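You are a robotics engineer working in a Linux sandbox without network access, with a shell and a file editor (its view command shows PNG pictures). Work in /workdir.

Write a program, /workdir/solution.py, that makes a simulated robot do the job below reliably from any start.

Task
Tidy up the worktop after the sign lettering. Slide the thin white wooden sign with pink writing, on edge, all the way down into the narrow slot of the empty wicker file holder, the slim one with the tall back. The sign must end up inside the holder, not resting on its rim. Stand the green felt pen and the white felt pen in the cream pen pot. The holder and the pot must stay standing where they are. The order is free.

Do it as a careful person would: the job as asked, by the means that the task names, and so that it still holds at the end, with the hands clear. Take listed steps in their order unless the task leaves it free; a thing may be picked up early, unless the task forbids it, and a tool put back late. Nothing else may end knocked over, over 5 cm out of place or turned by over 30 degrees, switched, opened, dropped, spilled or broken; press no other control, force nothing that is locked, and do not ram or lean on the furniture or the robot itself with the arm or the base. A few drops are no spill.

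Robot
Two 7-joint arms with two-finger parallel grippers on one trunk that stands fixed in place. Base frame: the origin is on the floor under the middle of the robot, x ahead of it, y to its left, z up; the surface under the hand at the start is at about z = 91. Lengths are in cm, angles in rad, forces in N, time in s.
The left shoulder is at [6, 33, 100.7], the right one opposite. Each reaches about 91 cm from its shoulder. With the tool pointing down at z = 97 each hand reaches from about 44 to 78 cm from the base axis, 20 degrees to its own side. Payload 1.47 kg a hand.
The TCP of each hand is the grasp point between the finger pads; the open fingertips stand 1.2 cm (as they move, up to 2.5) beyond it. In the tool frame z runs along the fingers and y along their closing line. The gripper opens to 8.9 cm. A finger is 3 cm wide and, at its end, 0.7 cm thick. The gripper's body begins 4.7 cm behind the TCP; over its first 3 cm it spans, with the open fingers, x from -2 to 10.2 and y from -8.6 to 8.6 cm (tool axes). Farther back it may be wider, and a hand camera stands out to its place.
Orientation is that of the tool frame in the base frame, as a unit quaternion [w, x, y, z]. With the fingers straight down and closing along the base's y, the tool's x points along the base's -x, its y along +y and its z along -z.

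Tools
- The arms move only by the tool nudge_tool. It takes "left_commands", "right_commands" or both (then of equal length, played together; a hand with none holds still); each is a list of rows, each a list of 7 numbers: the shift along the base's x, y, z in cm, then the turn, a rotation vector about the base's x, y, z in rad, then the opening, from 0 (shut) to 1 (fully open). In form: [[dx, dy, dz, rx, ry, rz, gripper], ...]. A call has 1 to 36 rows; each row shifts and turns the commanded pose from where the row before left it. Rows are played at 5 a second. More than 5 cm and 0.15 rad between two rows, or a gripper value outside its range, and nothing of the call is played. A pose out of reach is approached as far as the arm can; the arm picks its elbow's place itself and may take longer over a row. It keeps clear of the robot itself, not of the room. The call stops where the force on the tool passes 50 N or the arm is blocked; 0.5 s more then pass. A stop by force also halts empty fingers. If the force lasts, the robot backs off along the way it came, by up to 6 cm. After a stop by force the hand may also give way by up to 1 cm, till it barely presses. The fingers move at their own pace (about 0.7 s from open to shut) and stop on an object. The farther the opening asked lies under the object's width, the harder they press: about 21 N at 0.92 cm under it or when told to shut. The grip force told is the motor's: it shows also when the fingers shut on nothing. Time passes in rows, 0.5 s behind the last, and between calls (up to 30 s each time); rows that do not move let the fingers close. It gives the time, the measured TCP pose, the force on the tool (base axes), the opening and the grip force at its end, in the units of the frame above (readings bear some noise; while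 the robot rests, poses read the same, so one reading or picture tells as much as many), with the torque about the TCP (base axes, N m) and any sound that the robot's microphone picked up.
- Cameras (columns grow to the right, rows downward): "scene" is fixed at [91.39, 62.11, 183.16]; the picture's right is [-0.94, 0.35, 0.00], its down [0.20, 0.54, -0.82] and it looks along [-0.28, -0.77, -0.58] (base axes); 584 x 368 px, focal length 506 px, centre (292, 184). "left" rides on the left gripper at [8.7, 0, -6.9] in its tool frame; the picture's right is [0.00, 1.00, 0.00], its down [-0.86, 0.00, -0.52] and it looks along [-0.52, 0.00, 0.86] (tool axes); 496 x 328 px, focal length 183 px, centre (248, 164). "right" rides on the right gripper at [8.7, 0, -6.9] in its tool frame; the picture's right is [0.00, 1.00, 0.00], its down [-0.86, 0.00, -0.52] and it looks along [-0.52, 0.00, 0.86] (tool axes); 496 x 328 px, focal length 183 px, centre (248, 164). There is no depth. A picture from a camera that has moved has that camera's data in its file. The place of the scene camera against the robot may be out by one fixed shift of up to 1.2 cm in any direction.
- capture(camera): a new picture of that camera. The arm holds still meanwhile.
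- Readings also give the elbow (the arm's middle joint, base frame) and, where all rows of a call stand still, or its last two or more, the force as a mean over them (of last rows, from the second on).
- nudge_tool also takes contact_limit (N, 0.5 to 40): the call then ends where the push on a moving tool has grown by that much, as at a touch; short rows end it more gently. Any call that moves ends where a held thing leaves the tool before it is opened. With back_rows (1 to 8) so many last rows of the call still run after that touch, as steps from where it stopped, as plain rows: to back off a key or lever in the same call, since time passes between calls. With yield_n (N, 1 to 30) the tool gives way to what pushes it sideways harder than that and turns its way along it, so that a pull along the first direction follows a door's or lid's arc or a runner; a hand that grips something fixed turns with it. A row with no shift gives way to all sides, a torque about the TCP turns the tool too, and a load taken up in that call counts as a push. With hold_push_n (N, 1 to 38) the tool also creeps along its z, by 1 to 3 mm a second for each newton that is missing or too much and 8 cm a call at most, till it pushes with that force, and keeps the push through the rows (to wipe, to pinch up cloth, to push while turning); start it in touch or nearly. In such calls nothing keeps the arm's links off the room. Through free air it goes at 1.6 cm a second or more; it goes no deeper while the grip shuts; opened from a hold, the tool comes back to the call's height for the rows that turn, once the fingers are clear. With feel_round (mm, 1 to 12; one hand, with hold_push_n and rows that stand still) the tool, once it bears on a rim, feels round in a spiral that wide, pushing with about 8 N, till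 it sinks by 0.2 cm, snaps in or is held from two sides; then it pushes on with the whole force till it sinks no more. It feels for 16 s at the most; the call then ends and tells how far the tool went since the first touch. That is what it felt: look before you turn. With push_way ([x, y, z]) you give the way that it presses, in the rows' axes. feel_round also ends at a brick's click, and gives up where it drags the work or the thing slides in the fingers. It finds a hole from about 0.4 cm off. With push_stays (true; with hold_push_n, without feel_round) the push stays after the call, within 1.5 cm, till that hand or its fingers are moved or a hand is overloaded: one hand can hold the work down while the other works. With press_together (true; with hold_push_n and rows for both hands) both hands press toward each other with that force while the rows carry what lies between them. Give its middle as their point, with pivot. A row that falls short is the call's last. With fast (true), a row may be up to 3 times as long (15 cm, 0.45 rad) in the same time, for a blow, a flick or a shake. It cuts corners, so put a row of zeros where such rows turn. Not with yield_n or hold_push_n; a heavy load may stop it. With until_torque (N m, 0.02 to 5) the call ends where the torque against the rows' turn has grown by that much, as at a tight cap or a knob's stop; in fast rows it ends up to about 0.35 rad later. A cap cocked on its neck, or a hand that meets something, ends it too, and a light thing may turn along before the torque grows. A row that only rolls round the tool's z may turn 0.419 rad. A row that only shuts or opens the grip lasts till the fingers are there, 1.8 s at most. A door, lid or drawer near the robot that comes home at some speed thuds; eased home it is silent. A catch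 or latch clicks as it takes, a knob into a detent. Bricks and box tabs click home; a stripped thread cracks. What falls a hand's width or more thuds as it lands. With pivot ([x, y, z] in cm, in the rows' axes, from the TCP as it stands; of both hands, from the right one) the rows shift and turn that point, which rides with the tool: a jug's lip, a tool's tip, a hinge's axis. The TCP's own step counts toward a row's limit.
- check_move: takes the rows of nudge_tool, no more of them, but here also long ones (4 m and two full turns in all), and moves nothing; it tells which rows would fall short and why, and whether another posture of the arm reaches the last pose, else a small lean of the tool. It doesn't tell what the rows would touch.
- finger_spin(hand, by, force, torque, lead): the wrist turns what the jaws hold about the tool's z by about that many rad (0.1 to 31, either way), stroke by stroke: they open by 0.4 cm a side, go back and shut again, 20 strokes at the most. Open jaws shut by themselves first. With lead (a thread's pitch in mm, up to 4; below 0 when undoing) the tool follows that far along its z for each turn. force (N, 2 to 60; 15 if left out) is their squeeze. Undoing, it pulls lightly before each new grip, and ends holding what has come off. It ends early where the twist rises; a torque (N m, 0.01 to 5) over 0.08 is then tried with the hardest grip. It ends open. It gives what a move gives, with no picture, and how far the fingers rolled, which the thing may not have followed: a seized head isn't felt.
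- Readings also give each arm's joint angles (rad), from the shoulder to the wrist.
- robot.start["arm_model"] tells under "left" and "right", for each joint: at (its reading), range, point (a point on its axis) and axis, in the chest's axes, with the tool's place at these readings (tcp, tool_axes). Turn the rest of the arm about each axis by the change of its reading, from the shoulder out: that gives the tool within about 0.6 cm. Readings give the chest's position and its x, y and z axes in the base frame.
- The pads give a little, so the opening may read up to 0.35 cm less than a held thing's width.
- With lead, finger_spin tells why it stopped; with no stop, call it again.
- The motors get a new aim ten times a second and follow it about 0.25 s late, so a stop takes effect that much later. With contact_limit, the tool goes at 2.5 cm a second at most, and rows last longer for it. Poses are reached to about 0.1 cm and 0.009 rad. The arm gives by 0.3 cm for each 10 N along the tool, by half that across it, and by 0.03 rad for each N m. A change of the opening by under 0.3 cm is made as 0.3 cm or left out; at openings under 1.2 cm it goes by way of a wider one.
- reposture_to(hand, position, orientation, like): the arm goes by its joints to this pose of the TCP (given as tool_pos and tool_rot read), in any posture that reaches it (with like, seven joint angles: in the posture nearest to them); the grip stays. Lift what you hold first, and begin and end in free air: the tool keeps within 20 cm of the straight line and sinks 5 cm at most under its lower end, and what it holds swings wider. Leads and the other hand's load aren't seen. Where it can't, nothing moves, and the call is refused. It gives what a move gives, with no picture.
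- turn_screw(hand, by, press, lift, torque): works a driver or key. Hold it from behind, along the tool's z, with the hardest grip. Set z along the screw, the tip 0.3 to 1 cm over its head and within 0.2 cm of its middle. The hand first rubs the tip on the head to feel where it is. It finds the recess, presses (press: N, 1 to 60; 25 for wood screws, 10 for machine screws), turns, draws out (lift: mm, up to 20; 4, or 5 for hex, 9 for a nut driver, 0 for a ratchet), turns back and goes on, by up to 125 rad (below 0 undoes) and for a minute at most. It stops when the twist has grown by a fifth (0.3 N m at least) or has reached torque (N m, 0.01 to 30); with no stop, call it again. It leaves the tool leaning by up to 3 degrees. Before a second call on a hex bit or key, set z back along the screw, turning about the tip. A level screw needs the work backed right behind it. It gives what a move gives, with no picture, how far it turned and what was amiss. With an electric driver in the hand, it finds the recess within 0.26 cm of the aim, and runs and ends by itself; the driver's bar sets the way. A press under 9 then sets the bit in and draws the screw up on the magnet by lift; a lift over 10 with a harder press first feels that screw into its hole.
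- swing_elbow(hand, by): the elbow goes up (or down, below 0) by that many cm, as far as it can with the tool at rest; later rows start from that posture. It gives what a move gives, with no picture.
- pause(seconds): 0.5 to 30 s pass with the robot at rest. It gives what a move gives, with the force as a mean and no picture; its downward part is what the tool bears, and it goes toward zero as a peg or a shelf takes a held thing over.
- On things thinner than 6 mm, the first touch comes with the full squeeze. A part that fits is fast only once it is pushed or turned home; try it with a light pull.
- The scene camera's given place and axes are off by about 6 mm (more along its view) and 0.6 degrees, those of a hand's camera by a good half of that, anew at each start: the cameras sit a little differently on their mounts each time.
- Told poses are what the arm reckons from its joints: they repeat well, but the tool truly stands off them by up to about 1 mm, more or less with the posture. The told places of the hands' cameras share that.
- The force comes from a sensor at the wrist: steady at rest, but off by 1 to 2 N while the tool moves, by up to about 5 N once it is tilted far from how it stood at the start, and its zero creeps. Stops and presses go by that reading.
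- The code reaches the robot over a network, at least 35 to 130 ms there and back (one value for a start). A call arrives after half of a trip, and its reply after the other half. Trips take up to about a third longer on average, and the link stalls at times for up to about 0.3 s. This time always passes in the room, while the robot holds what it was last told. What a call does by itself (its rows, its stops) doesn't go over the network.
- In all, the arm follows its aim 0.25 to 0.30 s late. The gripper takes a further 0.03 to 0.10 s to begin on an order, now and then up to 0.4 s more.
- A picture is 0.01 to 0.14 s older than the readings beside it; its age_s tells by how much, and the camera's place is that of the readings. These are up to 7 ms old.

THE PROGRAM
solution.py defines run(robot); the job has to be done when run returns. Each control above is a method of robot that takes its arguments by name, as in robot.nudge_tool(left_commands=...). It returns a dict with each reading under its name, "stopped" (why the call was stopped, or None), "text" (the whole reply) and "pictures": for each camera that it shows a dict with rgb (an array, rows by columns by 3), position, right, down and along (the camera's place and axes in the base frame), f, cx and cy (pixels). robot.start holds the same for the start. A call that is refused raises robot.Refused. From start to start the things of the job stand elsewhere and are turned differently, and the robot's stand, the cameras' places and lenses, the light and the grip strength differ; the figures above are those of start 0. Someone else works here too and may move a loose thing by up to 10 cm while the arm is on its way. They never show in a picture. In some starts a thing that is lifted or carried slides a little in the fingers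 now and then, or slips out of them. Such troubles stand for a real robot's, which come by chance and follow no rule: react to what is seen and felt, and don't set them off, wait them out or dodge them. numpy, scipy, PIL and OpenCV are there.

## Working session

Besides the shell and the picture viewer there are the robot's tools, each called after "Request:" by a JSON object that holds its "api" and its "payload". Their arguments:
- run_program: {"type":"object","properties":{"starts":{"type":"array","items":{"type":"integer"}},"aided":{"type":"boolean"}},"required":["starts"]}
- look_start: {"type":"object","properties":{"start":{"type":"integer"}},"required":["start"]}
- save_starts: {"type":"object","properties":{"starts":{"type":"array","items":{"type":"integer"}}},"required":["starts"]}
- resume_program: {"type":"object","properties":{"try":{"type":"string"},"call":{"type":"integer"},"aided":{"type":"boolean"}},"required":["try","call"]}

Start 0 reads:
t: 0.0
left_tool_pos: [31.68, -4.73, 115.47]
left_tool_rot: [0.0, 0.0, 1.0, 0.0]
left_contact_force: [0.0, 0.0, 0.0]
left_torque: [0.0, 0.0, 0.0]
left_opening: 8.88
left_grasp_force: 0.0
left_joint angles: [0.892, -0.03, 0.08, 1.534, 0.002, 1.637, -2.169]
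left_elbow: [8.38, 29.3, 130.1]
right_tool_pos: [37.24, -50.15, 115.82]
right_tool_rot: [0.0, -0.002, 1.0, -0.001]
right_contact_force: [0.0, 0.0, 0.0]
right_torque: [0.0, 0.0, 0.0]
right_opening: 8.88
right_grasp_force: 0.0
right_joint angles: [-1.143, -0.421, 0.464, 1.847, 0.183, 1.674, 2.442]
right_elbow: [5.02, -24.98, 129.41]
chest position: [-0.01, -0.02, 100.7]
chest axes: [[1.0, 0.0004, 0.0], [-0.0004, 1.0, 0.0], [0.0, 0.0, 1.0]]
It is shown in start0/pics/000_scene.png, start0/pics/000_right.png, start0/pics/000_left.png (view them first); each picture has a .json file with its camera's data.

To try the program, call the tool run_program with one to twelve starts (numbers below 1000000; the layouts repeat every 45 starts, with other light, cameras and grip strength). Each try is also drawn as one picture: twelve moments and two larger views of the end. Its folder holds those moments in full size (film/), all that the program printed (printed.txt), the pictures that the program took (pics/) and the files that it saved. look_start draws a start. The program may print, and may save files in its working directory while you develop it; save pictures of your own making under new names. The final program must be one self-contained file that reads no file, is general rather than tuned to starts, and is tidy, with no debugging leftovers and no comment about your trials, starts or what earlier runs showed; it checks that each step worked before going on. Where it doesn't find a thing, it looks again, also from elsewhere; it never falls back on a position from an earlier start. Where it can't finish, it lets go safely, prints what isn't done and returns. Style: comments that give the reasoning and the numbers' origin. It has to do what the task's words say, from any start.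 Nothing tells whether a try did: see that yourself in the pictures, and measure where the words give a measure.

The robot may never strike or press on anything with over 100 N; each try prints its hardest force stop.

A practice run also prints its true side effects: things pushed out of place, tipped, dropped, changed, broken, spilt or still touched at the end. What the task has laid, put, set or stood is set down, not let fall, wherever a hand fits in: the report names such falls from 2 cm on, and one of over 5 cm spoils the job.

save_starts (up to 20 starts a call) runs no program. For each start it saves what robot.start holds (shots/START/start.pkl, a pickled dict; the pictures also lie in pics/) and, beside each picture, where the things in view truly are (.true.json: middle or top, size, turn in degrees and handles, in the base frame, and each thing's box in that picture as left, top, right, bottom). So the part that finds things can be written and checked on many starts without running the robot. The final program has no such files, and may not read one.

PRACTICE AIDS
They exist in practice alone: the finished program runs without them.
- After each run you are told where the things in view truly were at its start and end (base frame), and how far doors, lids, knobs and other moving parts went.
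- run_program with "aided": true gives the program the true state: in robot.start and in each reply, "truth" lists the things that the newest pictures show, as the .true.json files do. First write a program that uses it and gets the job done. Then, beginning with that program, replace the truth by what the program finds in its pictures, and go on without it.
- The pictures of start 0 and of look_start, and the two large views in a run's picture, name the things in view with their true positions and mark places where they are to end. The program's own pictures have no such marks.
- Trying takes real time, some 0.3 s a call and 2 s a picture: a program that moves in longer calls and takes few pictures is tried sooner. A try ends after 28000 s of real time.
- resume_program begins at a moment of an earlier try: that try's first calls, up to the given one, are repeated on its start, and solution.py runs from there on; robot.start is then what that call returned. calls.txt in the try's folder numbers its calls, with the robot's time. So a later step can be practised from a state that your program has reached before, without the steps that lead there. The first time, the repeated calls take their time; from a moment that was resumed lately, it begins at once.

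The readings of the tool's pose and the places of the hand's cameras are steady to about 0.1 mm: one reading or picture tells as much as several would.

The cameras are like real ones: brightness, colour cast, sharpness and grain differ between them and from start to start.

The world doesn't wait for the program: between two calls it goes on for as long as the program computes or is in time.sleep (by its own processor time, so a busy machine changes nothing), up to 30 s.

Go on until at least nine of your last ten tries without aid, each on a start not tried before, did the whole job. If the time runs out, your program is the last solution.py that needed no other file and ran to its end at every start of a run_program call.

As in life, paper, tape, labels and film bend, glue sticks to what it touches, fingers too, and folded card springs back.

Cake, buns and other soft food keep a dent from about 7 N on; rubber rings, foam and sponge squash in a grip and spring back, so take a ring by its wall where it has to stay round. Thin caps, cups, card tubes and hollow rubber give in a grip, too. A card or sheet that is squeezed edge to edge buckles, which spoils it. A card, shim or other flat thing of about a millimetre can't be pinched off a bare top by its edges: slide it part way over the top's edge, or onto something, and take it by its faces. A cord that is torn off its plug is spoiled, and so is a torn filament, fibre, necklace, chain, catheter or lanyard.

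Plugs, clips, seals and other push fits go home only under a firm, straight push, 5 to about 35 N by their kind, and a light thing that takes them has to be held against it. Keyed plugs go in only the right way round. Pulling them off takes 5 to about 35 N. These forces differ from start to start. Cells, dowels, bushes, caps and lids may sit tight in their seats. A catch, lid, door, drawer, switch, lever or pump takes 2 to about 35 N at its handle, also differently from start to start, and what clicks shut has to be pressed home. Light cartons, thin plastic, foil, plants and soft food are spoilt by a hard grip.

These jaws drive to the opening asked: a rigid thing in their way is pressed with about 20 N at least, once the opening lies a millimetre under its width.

```bash
cd /workdir; ls -laR . | head -50; cat start0/pics/*.json; nproc; python3 --version
```

```text
.:
total 16
drwxr-xr-x  4 agent agent 4096 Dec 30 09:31 .
drwxr-xr-x 22 root  root  4096 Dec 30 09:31 ..
drwxr-xr-x  2 agent agent 4096 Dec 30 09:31 pics
drwxr-xr-x  3 agent agent 4096 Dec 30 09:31 start0

./pics:
total 8
drwxr-xr-x 2 agent agent 4096 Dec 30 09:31 .
drwxr-xr-x 4 agent agent 4096 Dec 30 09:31 ..

./start0:
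total 12
drwxr-xr-x 3 agent agent 4096 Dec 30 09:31 .
drwxr-xr-x 4 agent agent 4096 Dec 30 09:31 ..
drwxr-xr-x 2 agent agent 4096 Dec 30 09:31 pics

./start0/pics:
total 920
drwxr-xr-x 2 agent agent   4096 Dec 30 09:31 .
drwxr-xr-x 3 agent agent   4096 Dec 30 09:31 ..
-rw-r--r-- 1 agent agent    191 Jan  1  1970 000_left.json
-rw-r--r-- 1 agent agent 296280 Jan  1  1970 000_left.png
-rw-r--r-- 1 agent agent    196 Jan  1  1970 000_right.json
-rw-r--r-- 1 agent agent 269341 Jan  1  1970 000_right.png
-rw-r--r-- 1 agent agent    196 Jan  1  1970 000_scene.json
-rw-r--r-- 1 agent agent 351314 Jan  1  1970 000_scene.png
{"position": [23.09, -4.75, 122.34], "right": [-0.0, 1.0, -0.0017], "down": [0.8562, 0.0009, 0.5166], "along": [0.5166, -0.0014, -0.8562], "f": 183.0, "cx": 248.0, "cy": 164.0, "age_s": 0.04}{"position": [28.57, -50.14, 122.84], "right": [-0.0033, 1.0, -0.0024], "down": [0.8565, 0.0041, 0.5162], "along": [0.5162, -0.0003, -0.8565], "f": 183.0, "cx": 248.0, "cy": 164.0, "age_s": 0.046}{"position": [91.39, 62.11, 183.16], "right": [-0.9377, 0.3474, 0.0], "down": [0.2006, 0.5415, -0.8164], "along": [-0.2836, -0.7656, -0.5774], "f": 505.5, "cx": 292.0, "cy": 184.0, "age_s": 0.103}2
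Python 3.13.15
```

View /workdir/start0/pics/000_scene.png

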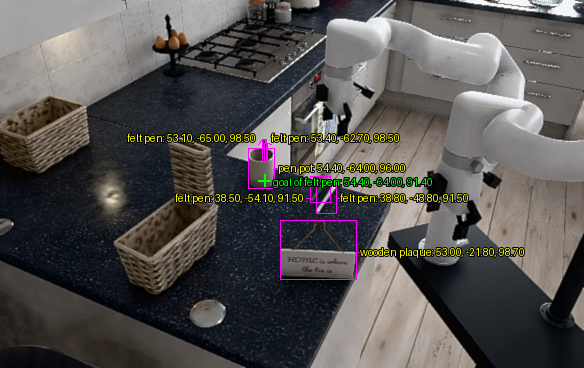

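View /workdir/start0/pics/000_right.png

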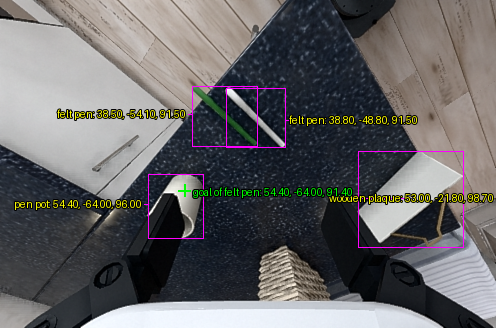

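View /workdir/start0/pics/000_left.png

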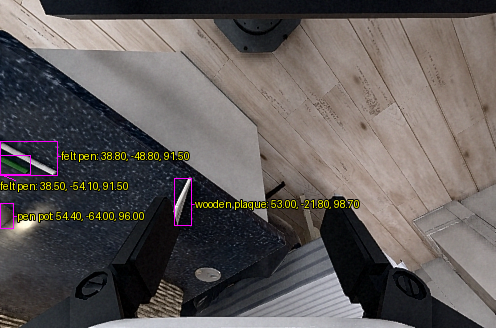

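Request:
{"api": "save_starts", "payload": {"starts": [0,1,2,3,4,5,6,7,8,9,10,11,12,13,14,15,16,17,18,19]}}

```text
shots/0: start.pkl, pics/000_scene.true.json, pics/000_right.true.json, pics/000_left.true.json
shots/1: start.pkl, pics/000_scene.true.json, pics/000_right.true.json, pics/000_left.true.json
shots/2: start.pkl, pics/000_scene.true.json, pics/000_right.true.json, pics/000_left.true.json
shots/3: start.pkl, pics/000_scene.true.json, pics/000_right.true.json, pics/000_left.true.json
shots/4: start.pkl, pics/000_scene.true.json, pics/000_right.true.json, pics/000_left.true.json
shots/5: start.pkl, pics/000_scene.true.json, pics/000_right.true.json, pics/000_left.true.json
shots/6: start.pkl, pics/000_scene.true.json, pics/000_right.true.json, pics/000_left.true.json
shots/7: start.pkl, pics/000_scene.true.json, pics/000_right.true.json, pics/000_left.true.json
shots/8: start.pkl, pics/000_scene.true.json, pics/000_right.true.json, pics/000_left.true.json
shots/9: start.pkl, pics/000_scene.true.json, pics/000_right.true.json, pics/000_left.true.json
shots/10: start.pkl, pics/000_scene.true.json, pics/000_right.true.json, pics/000_left.true.json
shots/11: start.pkl, pics/000_scene.true.json, pics/000_right.true.json, pics/000_left.true.json
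shots/12: start.pkl, pics/000_scene.true.json, pics/000_right.true.json, pics/000_left.true.json
shots/13: start.pkl, pics/000_scene.true.json, pics/000_right.true.json, pics/000_left.true.json
shots/14: start.pkl, pics/000_scene.true.json, pics/000_right.true.json, pics/000_left.true.json
shots/15: start.pkl, pics/000_scene.true.json, pics/000_right.true.json, pics/000_left.true.json
shots/16: start.pkl, pics/000_scene.true.json, pics/000_right.true.json, pics/000_left.true.json
shots/17: start.pkl, pics/000_scene.true.json, pics/000_right.true.json, pics/000_left.true.json
shots/18: start.pkl, pics/000_scene.true.json, pics/000_right.true.json, pics/000_left.true.json
shots/19: start.pkl, pics/000_scene.true.json, pics/000_right.true.json, pics/000_left.true.json
```

Request:
{"api": "look_start", "payload": {"start": 1}}

```text
t: 0.0
left_tool_pos: [33.4, 20.41, 117.39]
left_tool_rot: [-0.001, 0.0, 1.0, 0.0]
left_contact_force: [0.0, 0.0, 0.0]
left_torque: [0.0, 0.0, 0.0]
left_opening: 8.88
left_grasp_force: 0.1
left_joint angles: [1.126, -0.597, -0.421, 1.911, -0.236, 1.78, -2.419]
left_elbow: [2.61, 45.21, 127.61]
right_tool_pos: [37.15, -12.51, 115.26]
right_tool_rot: [0.0, 0.0, 1.0, 0.0]
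right_contact_force: [0.0, 0.0, 0.0]
right_torque: [0.0, 0.0, 0.0]
right_opening: 8.88
right_grasp_force: 0.0
right_joint angles: [0.937, -0.33, -0.276, 1.824, -0.087, 1.635, -2.471]
right_elbow: [4.42, -37.62, 130.09]
chest position: [-0.02, 0.0, 100.7]
chest axes: [[1.0, 0.0, 0.0], [0.0, 1.0, 0.0], [0.0, 0.0, 1.0]]
pictures: runs/002_start1/pics/000_scene.png, runs/002_start1/pics/000_right.png, runs/002_start1/pics/000_left.png
```

Request:
{"api": "save_starts", "payload": {"starts": [20,21,22,23,24,25,26,27,28,29,30,31,32,33,34,35,36,37,38,39]}}

```text
shots/20: start.pkl, pics/000_scene.true.json, pics/000_right.true.json, pics/000_left.true.json
shots/21: start.pkl, pics/000_scene.true.json, pics/000_right.true.json, pics/000_left.true.json
shots/22: start.pkl, pics/000_scene.true.json, pics/000_right.true.json, pics/000_left.true.json
shots/23: start.pkl, pics/000_scene.true.json, pics/000_right.true.json, pics/000_left.true.json
shots/24: start.pkl, pics/000_scene.true.json, pics/000_right.true.json, pics/000_left.true.json
shots/25: start.pkl, pics/000_scene.true.json, pics/000_right.true.json, pics/000_left.true.json
shots/26: start.pkl, pics/000_scene.true.json, pics/000_right.true.json, pics/000_left.true.json
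shots/27: start.pkl, pics/000_scene.true.json, pics/000_right.true.json, pics/000_left.true.json
shots/28: start.pkl, pics/000_scene.true.json, pics/000_right.true.json, pics/000_left.true.json
shots/29: start.pkl, pics/000_scene.true.json, pics/000_right.true.json, pics/000_left.true.json
shots/30: start.pkl, pics/000_scene.true.json, pics/000_right.true.json, pics/000_left.true.json
shots/31: start.pkl, pics/000_scene.true.json, pics/000_right.true.json, pics/000_left.true.json
shots/32: start.pkl, pics/000_scene.true.json, pics/000_right.true.json, pics/000_left.true.json
shots/33: start.pkl, pics/000_scene.true.json, pics/000_right.true.json, pics/000_left.true.json
shots/34: start.pkl, pics/000_scene.true.json, pics/000_right.true.json, pics/000_left.true.json
shots/35: start.pkl, pics/000_scene.true.json, pics/000_right.true.json, pics/000_left.true.json
shots/36: start.pkl, pics/000_scene.true.json, pics/000_right.true.json, pics/000_left.true.json
shots/37: start.pkl, pics/000_scene.true.json, pics/000_right.true.json, pics/000_left.true.json
shots/38: start.pkl, pics/000_scene.true.json, pics/000_right.true.json, pics/000_left.true.json
shots/39: start.pkl, pics/000_scene.true.json, pics/000_right.true.json, pics/000_left.true.json
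```

Request:
{"api": "save_starts", "payload": {"starts": [40,41,42,43,44,45,46,47,48,49,50,51,52,53,54,55,56,57,58,59]}}

```text
shots/40: start.pkl, pics/000_scene.true.json, pics/000_right.true.json, pics/000_left.true.json
shots/41: start.pkl, pics/000_scene.true.json, pics/000_right.true.json, pics/000_left.true.json
shots/42: start.pkl, pics/000_scene.true.json, pics/000_right.true.json, pics/000_left.true.json
shots/43: start.pkl, pics/000_scene.true.json, pics/000_right.true.json, pics/000_left.true.json
shots/44: start.pkl, pics/000_scene.true.json, pics/000_right.true.json, pics/000_left.true.json
shots/45: start.pkl, pics/000_scene.true.json, pics/000_right.true.json, pics/000_left.true.json
shots/46: start.pkl, pics/000_scene.true.json, pics/000_right.true.json, pics/000_left.true.json
shots/47: start.pkl, pics/000_scene.true.json, pics/000_right.true.json, pics/000_left.true.json
shots/48: start.pkl, pics/000_scene.true.json, pics/000_right.true.json, pics/000_left.true.json
shots/49: start.pkl, pics/000_scene.true.json, pics/000_right.true.json, pics/000_left.true.json
shots/50: start.pkl, pics/000_scene.true.json, pics/000_right.true.json, pics/000_left.true.json
shots/51: start.pkl, pics/000_scene.true.json, pics/000_right.true.json, pics/000_left.true.json
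shots/52: start.pkl, pics/000_scene.true.json, pics/000_right.true.json, pics/000_left.true.json
shots/53: start.pkl, pics/000_scene.true.json, pics/000_right.true.json, pics/000_left.true.json
shots/54: start.pkl, pics/000_scene.true.json, pics/000_right.true.json, pics/000_left.true.json
shots/55: start.pkl, pics/000_scene.true.json, pics/000_right.true.json, pics/000_left.true.json
shots/56: start.pkl, pics/000_scene.true.json, pics/000_right.true.json, pics/000_left.true.json
shots/57: start.pkl, pics/000_scene.true.json, pics/000_right.true.json, pics/000_left.true.json
shots/58: start.pkl, pics/000_scene.true.json, pics/000_right.true.json, pics/000_left.true.json
shots/59: start.pkl, pics/000_scene.true.json, pics/000_right.true.json, pics/000_left.true.json
```

```bash
cd /workdir; ls -R shots/0; for c in scene right left; do cat shots/0/pics/000_$c.true.json; echo; done; python3 -c "
import pickle
d=pickle.load(open('shots/0/start.pkl','rb'))
for k,v in d.items():
    if k=='pictures':
        for c,p in v.items(): print(c,{a:(b if a!='rgb' else b.shape) for a,b in p.items()})
    else: print(k,v)
"
```

```text
shots/0:
pics
start.pkl

shots/0/pics:
000_left.json
000_left.png
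000_left.true.json
000_right.json
000_right.png
000_right.true.json
000_scene.json
000_scene.png
000_scene.true.json
{"time_s": 0.0, "things": [{"name": "felt pen", "centre": [38.5, -54.1, 91.5], "size": [1.1, 1.1, 14.2], "yaw": -45.0, "tilt": 89, "foot_top_z": [90.9, 92.1], "box": [310, 176, 330, 202]}, {"name": "band pot", "top": [54.4, -64.0, 91.4], "size": [5.0, 5.0], "yaw": -142.0}, {"name": "felt pen", "centre": [38.8, -48.8, 91.5], "size": [1.1, 1.1, 14.2], "yaw": -45.0, "tilt": 89, "foot_top_z": [90.9, 92.1], "box": [316, 185, 336, 213]}, {"name": "wooden plaque", "centre": [53.0, -21.8, 98.7], "size": [18.0, 4.0, 15.3], "yaw": 158.0, "tilt": 0, "foot_top_z": [91.0, 106.3], "box": [280, 220, 356, 279]}, {"name": "felt pen", "centre": [53.4, -62.7, 98.5], "size": [1.1, 1.1, 14.2], "yaw": -52.0, "tilt": 0, "foot_top_z": [91.4, 105.6], "box": [264, 143, 267, 161]}, {"name": "felt pen", "centre": [53.1, -65.0, 98.5], "size": [1.1, 1.1, 14.2], "yaw": -52.0, "tilt": 0, "foot_top_z": [91.4, 105.6], "box": [262, 139, 266, 161]}, {"name": "pen pot", "centre": [54.4, -64.0, 96.0], "size": [8.0, 7.6, 10.0], "yaw": -142.0, "tilt": 0, "foot_top_z": [91.0, 101.0], "box": [248, 148, 274, 188]}]}
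{"time_s": 0.0, "things": [{"name": "felt pen", "centre": [38.5, -54.1, 91.5], "size": [1.1, 1.1, 14.2], "yaw": -45.0, "tilt": 89, "foot_top_z": [90.9, 92.1], "box": [192, 86, 257, 146]}, {"name": "band pot", "top": [54.4, -64.0, 91.4], "size": [5.0, 5.0], "yaw": -142.0}, {"name": "felt pen", "centre": [38.8, -48.8, 91.5], "size": [1.1, 1.1, 14.2], "yaw": -45.0, "tilt": 89, "foot_top_z": [90.9, 92.1], "box": [226, 88, 285, 147]}, {"name": "wooden plaque", "centre": [53.0, -21.8, 98.7], "size": [18.0, 4.0, 15.3], "yaw": 158.0, "tilt": 0, "foot_top_z": [91.0, 106.3], "box": [358, 151, 463, 247]}, {"name": "felt pen", "centre": [53.4, -62.7, 98.5], "size": [1.1, 1.1, 14.2], "yaw": -52.0, "tilt": 0, "foot_top_z": [91.4, 105.6]}, {"name": "felt pen", "centre": [53.1, -65.0, 98.5], "size": [1.1, 1.1, 14.2], "yaw": -52.0, "tilt": 0, "foot_top_z": [91.4, 105.6]}, {"name": "pen pot", "centre": [54.4, -64.0, 96.0], "size": [8.0, 7.6, 10.0], "yaw": -142.0, "tilt": 0, "foot_top_z": [91.0, 101.0], "box": [148, 174, 203, 238]}]}
{"time_s": 0.0, "things": [{"name": "felt pen", "centre": [38.5, -54.1, 91.5], "size": [1.1, 1.1, 14.2], "yaw": -45.0, "tilt": 89, "foot_top_z": [90.9, 92.1], "box": [0, 155, 30, 174]}, {"name": "band pot", "top": [54.4, -64.0, 91.4], "size": [5.0, 5.0], "yaw": -142.0}, {"name": "felt pen", "centre": [38.8, -48.8, 91.5], "size": [1.1, 1.1, 14.2], "yaw": -45.0, "tilt": 89, "foot_top_z": [90.9, 92.1], "box": [0, 141, 57, 175]}, {"name": "wooden plaque", "centre": [53.0, -21.8, 98.7], "size": [18.0, 4.0, 15.3], "yaw": 158.0, "tilt": 0, "foot_top_z": [91.0, 106.3], "box": [174, 178, 191, 225]}, {"name": "felt pen", "centre": [53.4, -62.7, 98.5], "size": [1.1, 1.1, 14.2], "yaw": -52.0, "tilt": 0, "foot_top_z": [91.4, 105.6]}, {"name": "felt pen", "centre": [53.1, -65.0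, 98.5], "size": [1.1, 1.1, 14.2], "yaw": -52.0, "tilt": 0, "foot_top_z": [91.4, 105.6]}, {"name": "pen pot", "centre": [54.4, -64.0, 96.0], "size": [8.0, 7.6, 10.0], "yaw": -142.0, "tilt": 0, "foot_top_z": [91.0, 101.0], "box": [0, 203, 13, 228]}]}
stopped None
text t: 0.0
left_tool_pos: [31.68, -4.73, 115.47]
left_tool_rot: [0.0, 0.0, 1.0, 0.0]
left_contact_force: [0.0, 0.0, 0.0]
left_torque: [0.0, 0.0, 0.0]
left_opening: 8.88
left_grasp_force: 0.0
left_joint angles: [0.892, -0.03, 0.08, 1.534, 0.002, 1.637, -2.169]
left_elbow: [8.38, 29.3, 130.1]
right_tool_pos: [37.24, -50.15, 115.82]
right_tool_rot: [0.0, -0.002, 1.0, -0.001]
right_contact_force: [0.0, 0.0, 0.0]
right_torque: [0.0, 0.0, 0.0]
right_opening: 8.88
right_grasp_force: 0.0
right_joint angles: [-1.143, -0.421, 0.464, 1.847, 0.183, 1.674, 2.442]
right_elbow: [5.02, -24.98, 129.41]
chest position: [-0.01, -0.02, 100.7]
chest axes: [[1.0, 0.0004, 0.0], [-0.0004, 1.0, 0.0], [0.0, 0.0, 1.0]]
t 0.0
left_tool_pos [31.68, -4.73, 115.47]
left_tool_rot [0.0, 0.0, 1.0, 0.0]
left_contact_force [0.0, 0.0, 0.0]
left_torque [0.0, 0.0, 0.0]
left_opening 8.88
left_grasp_force 0.0
left_joint angles [0.892, -0.03, 0.08, 1.534, 0.002, 1.637, -2.169]
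left_elbow [8.38, 29.3, 130.1]
right_tool_pos [37.24, -50.15, 115.82]
right_tool_rot [0.0, -0.002, 1.0, -0.001]
right_contact_force [0.0, 0.0, 0.0]
right_torque [0.0, 0.0, 0.0]
right_opening 8.88
right_grasp_force 0.0
right_joint angles [-1.143, -0.421, 0.464, 1.847, 0.183, 1.674, 2.442]
right_elbow [5.02, -24.98, 129.41]
chest position [-0.01, -0.02, 100.7]
chest axes [[1.0, 0.0004, 0.0], [-0.0004, 1.0, 0.0], [0.0, 0.0, 1.0]]
scene {'position': array([ 91.39,  62.11, 183.16]), 'right': array([-0.9377,  0.3474,  0.    ]), 'down': array([ 0.2006,  0.5415, -0.8164]), 'along': array([-0.2836, -0.7656, -0.5774]), 'f': 505.5, 'cx': 292.0, 'cy': 184.0, 'age_s': 0.103, 'rgb': (368, 584, 3)}
right {'position': array([ 28.57, -50.14, 122.84]), 'right': array([-0.0033,  1.    , -0.0024]), 'down': array([0.8565, 0.0041, 0.5162]), 'along': array([ 5.162e-01, -3.000e-04, -8.565e-01]), 'f': 183.0, 'cx': 248.0, 'cy': 164.0, 'age_s': 0.046, 'rgb': (328, 496, 3)}
left {'position': array([ 23.09,  -4.75, 122.34]), 'right': array([-0.    ,  1.    , -0.0017]), 'down': array([0.8562, 0.0009, 0.5166]), 'along': array([ 0.5166, -0.0014, -0.8562]), 'f': 183.0, 'cx': 248.0, 'cy': 164.0, 'age_s': 0.04, 'rgb': (328, 496, 3)}
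arm_model {'left': {'at': [0.89151, -0.02967, 0.07976, 1.53414, 0.00227, 1.63677, -2.16997], 'range': [[-3.05433, 3.05433], [-2.02458, 2.05949], [-3.05433, 3.05433], [-0.05236, 3.15905], [-3.05433, 3.05433], [-1.65806, 3.10669], [-3.05433, 3.05433]], 'point': [[6.0, 33.0, 0.0], [6.0, 33.0, 0.0], [5.45, 33.68, 29.29], [8.41, 29.34, 29.44], [27.39, 1.54, 39.44], [27.39, 1.54, 39.44], [31.68, -4.74, 29.74]], 'axis': [[0.0, 0.0, -1.0], [0.7781, 0.6282, 0.0], [0.0186, -0.0231, -0.9996], [0.8256, 0.5642, 0.0024], [-0.5628, 0.8239, -0.0661], [0.8257, 0.5641, 0.0], [-0.0002, 0.0002, 1.0]], 'slides': [False, False, False, False, False, False, False], 'tcp': [31.68, -4.74, 14.76], 'tool_axes': [[-1.0, -0.0001, -0.0002], [-0.0001, 1.0, -0.0002], [0.0002, -0.0002, -1.0]]}, 'right': {'at': [-1.14319, -0.4208, 0.46356, 1.84586, 0.18378, 1.67464, 2.44224], 'range': [[-3.05433, 3.05433], [-2.02458, 2.05949], [-3.05433, 3.05433], [-0.05236, 3.15905], [-3.05433, 3.05433], [-1.65806, 3.10669], [-3.05433, 3.05433]], 'point': [[6.0, -33.0, 0.0], [6.0, -33.0, 0.0], [1.04, -22.11, 26.74], [4.95, -25.04, 28.66], [31.4, -45.27, 39.79], [31.4, -45.27, 39.79], [37.23, -50.15, 30.1]], 'axis': [[0.0, 0.0, 1.0], [0.91, 0.4147, 0.0], [-0.1694, 0.3717, 0.9127], [0.6447, 0.7423, -0.1826], [0.7634, -0.6375, 0.1038], [0.6411, 0.7675, -0.001], [-0.0005, -0.0009, -1.0]], 'slides': [False, False, False, False, False, False, False], 'tcp': [37.22, -50.17, 15.12], 'tool_axes': [[-1.0, -0.0035, 0.0005], [-0.0035, 1.0, -0.0009], [-0.0005, -0.0009, -1.0]]}}
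```

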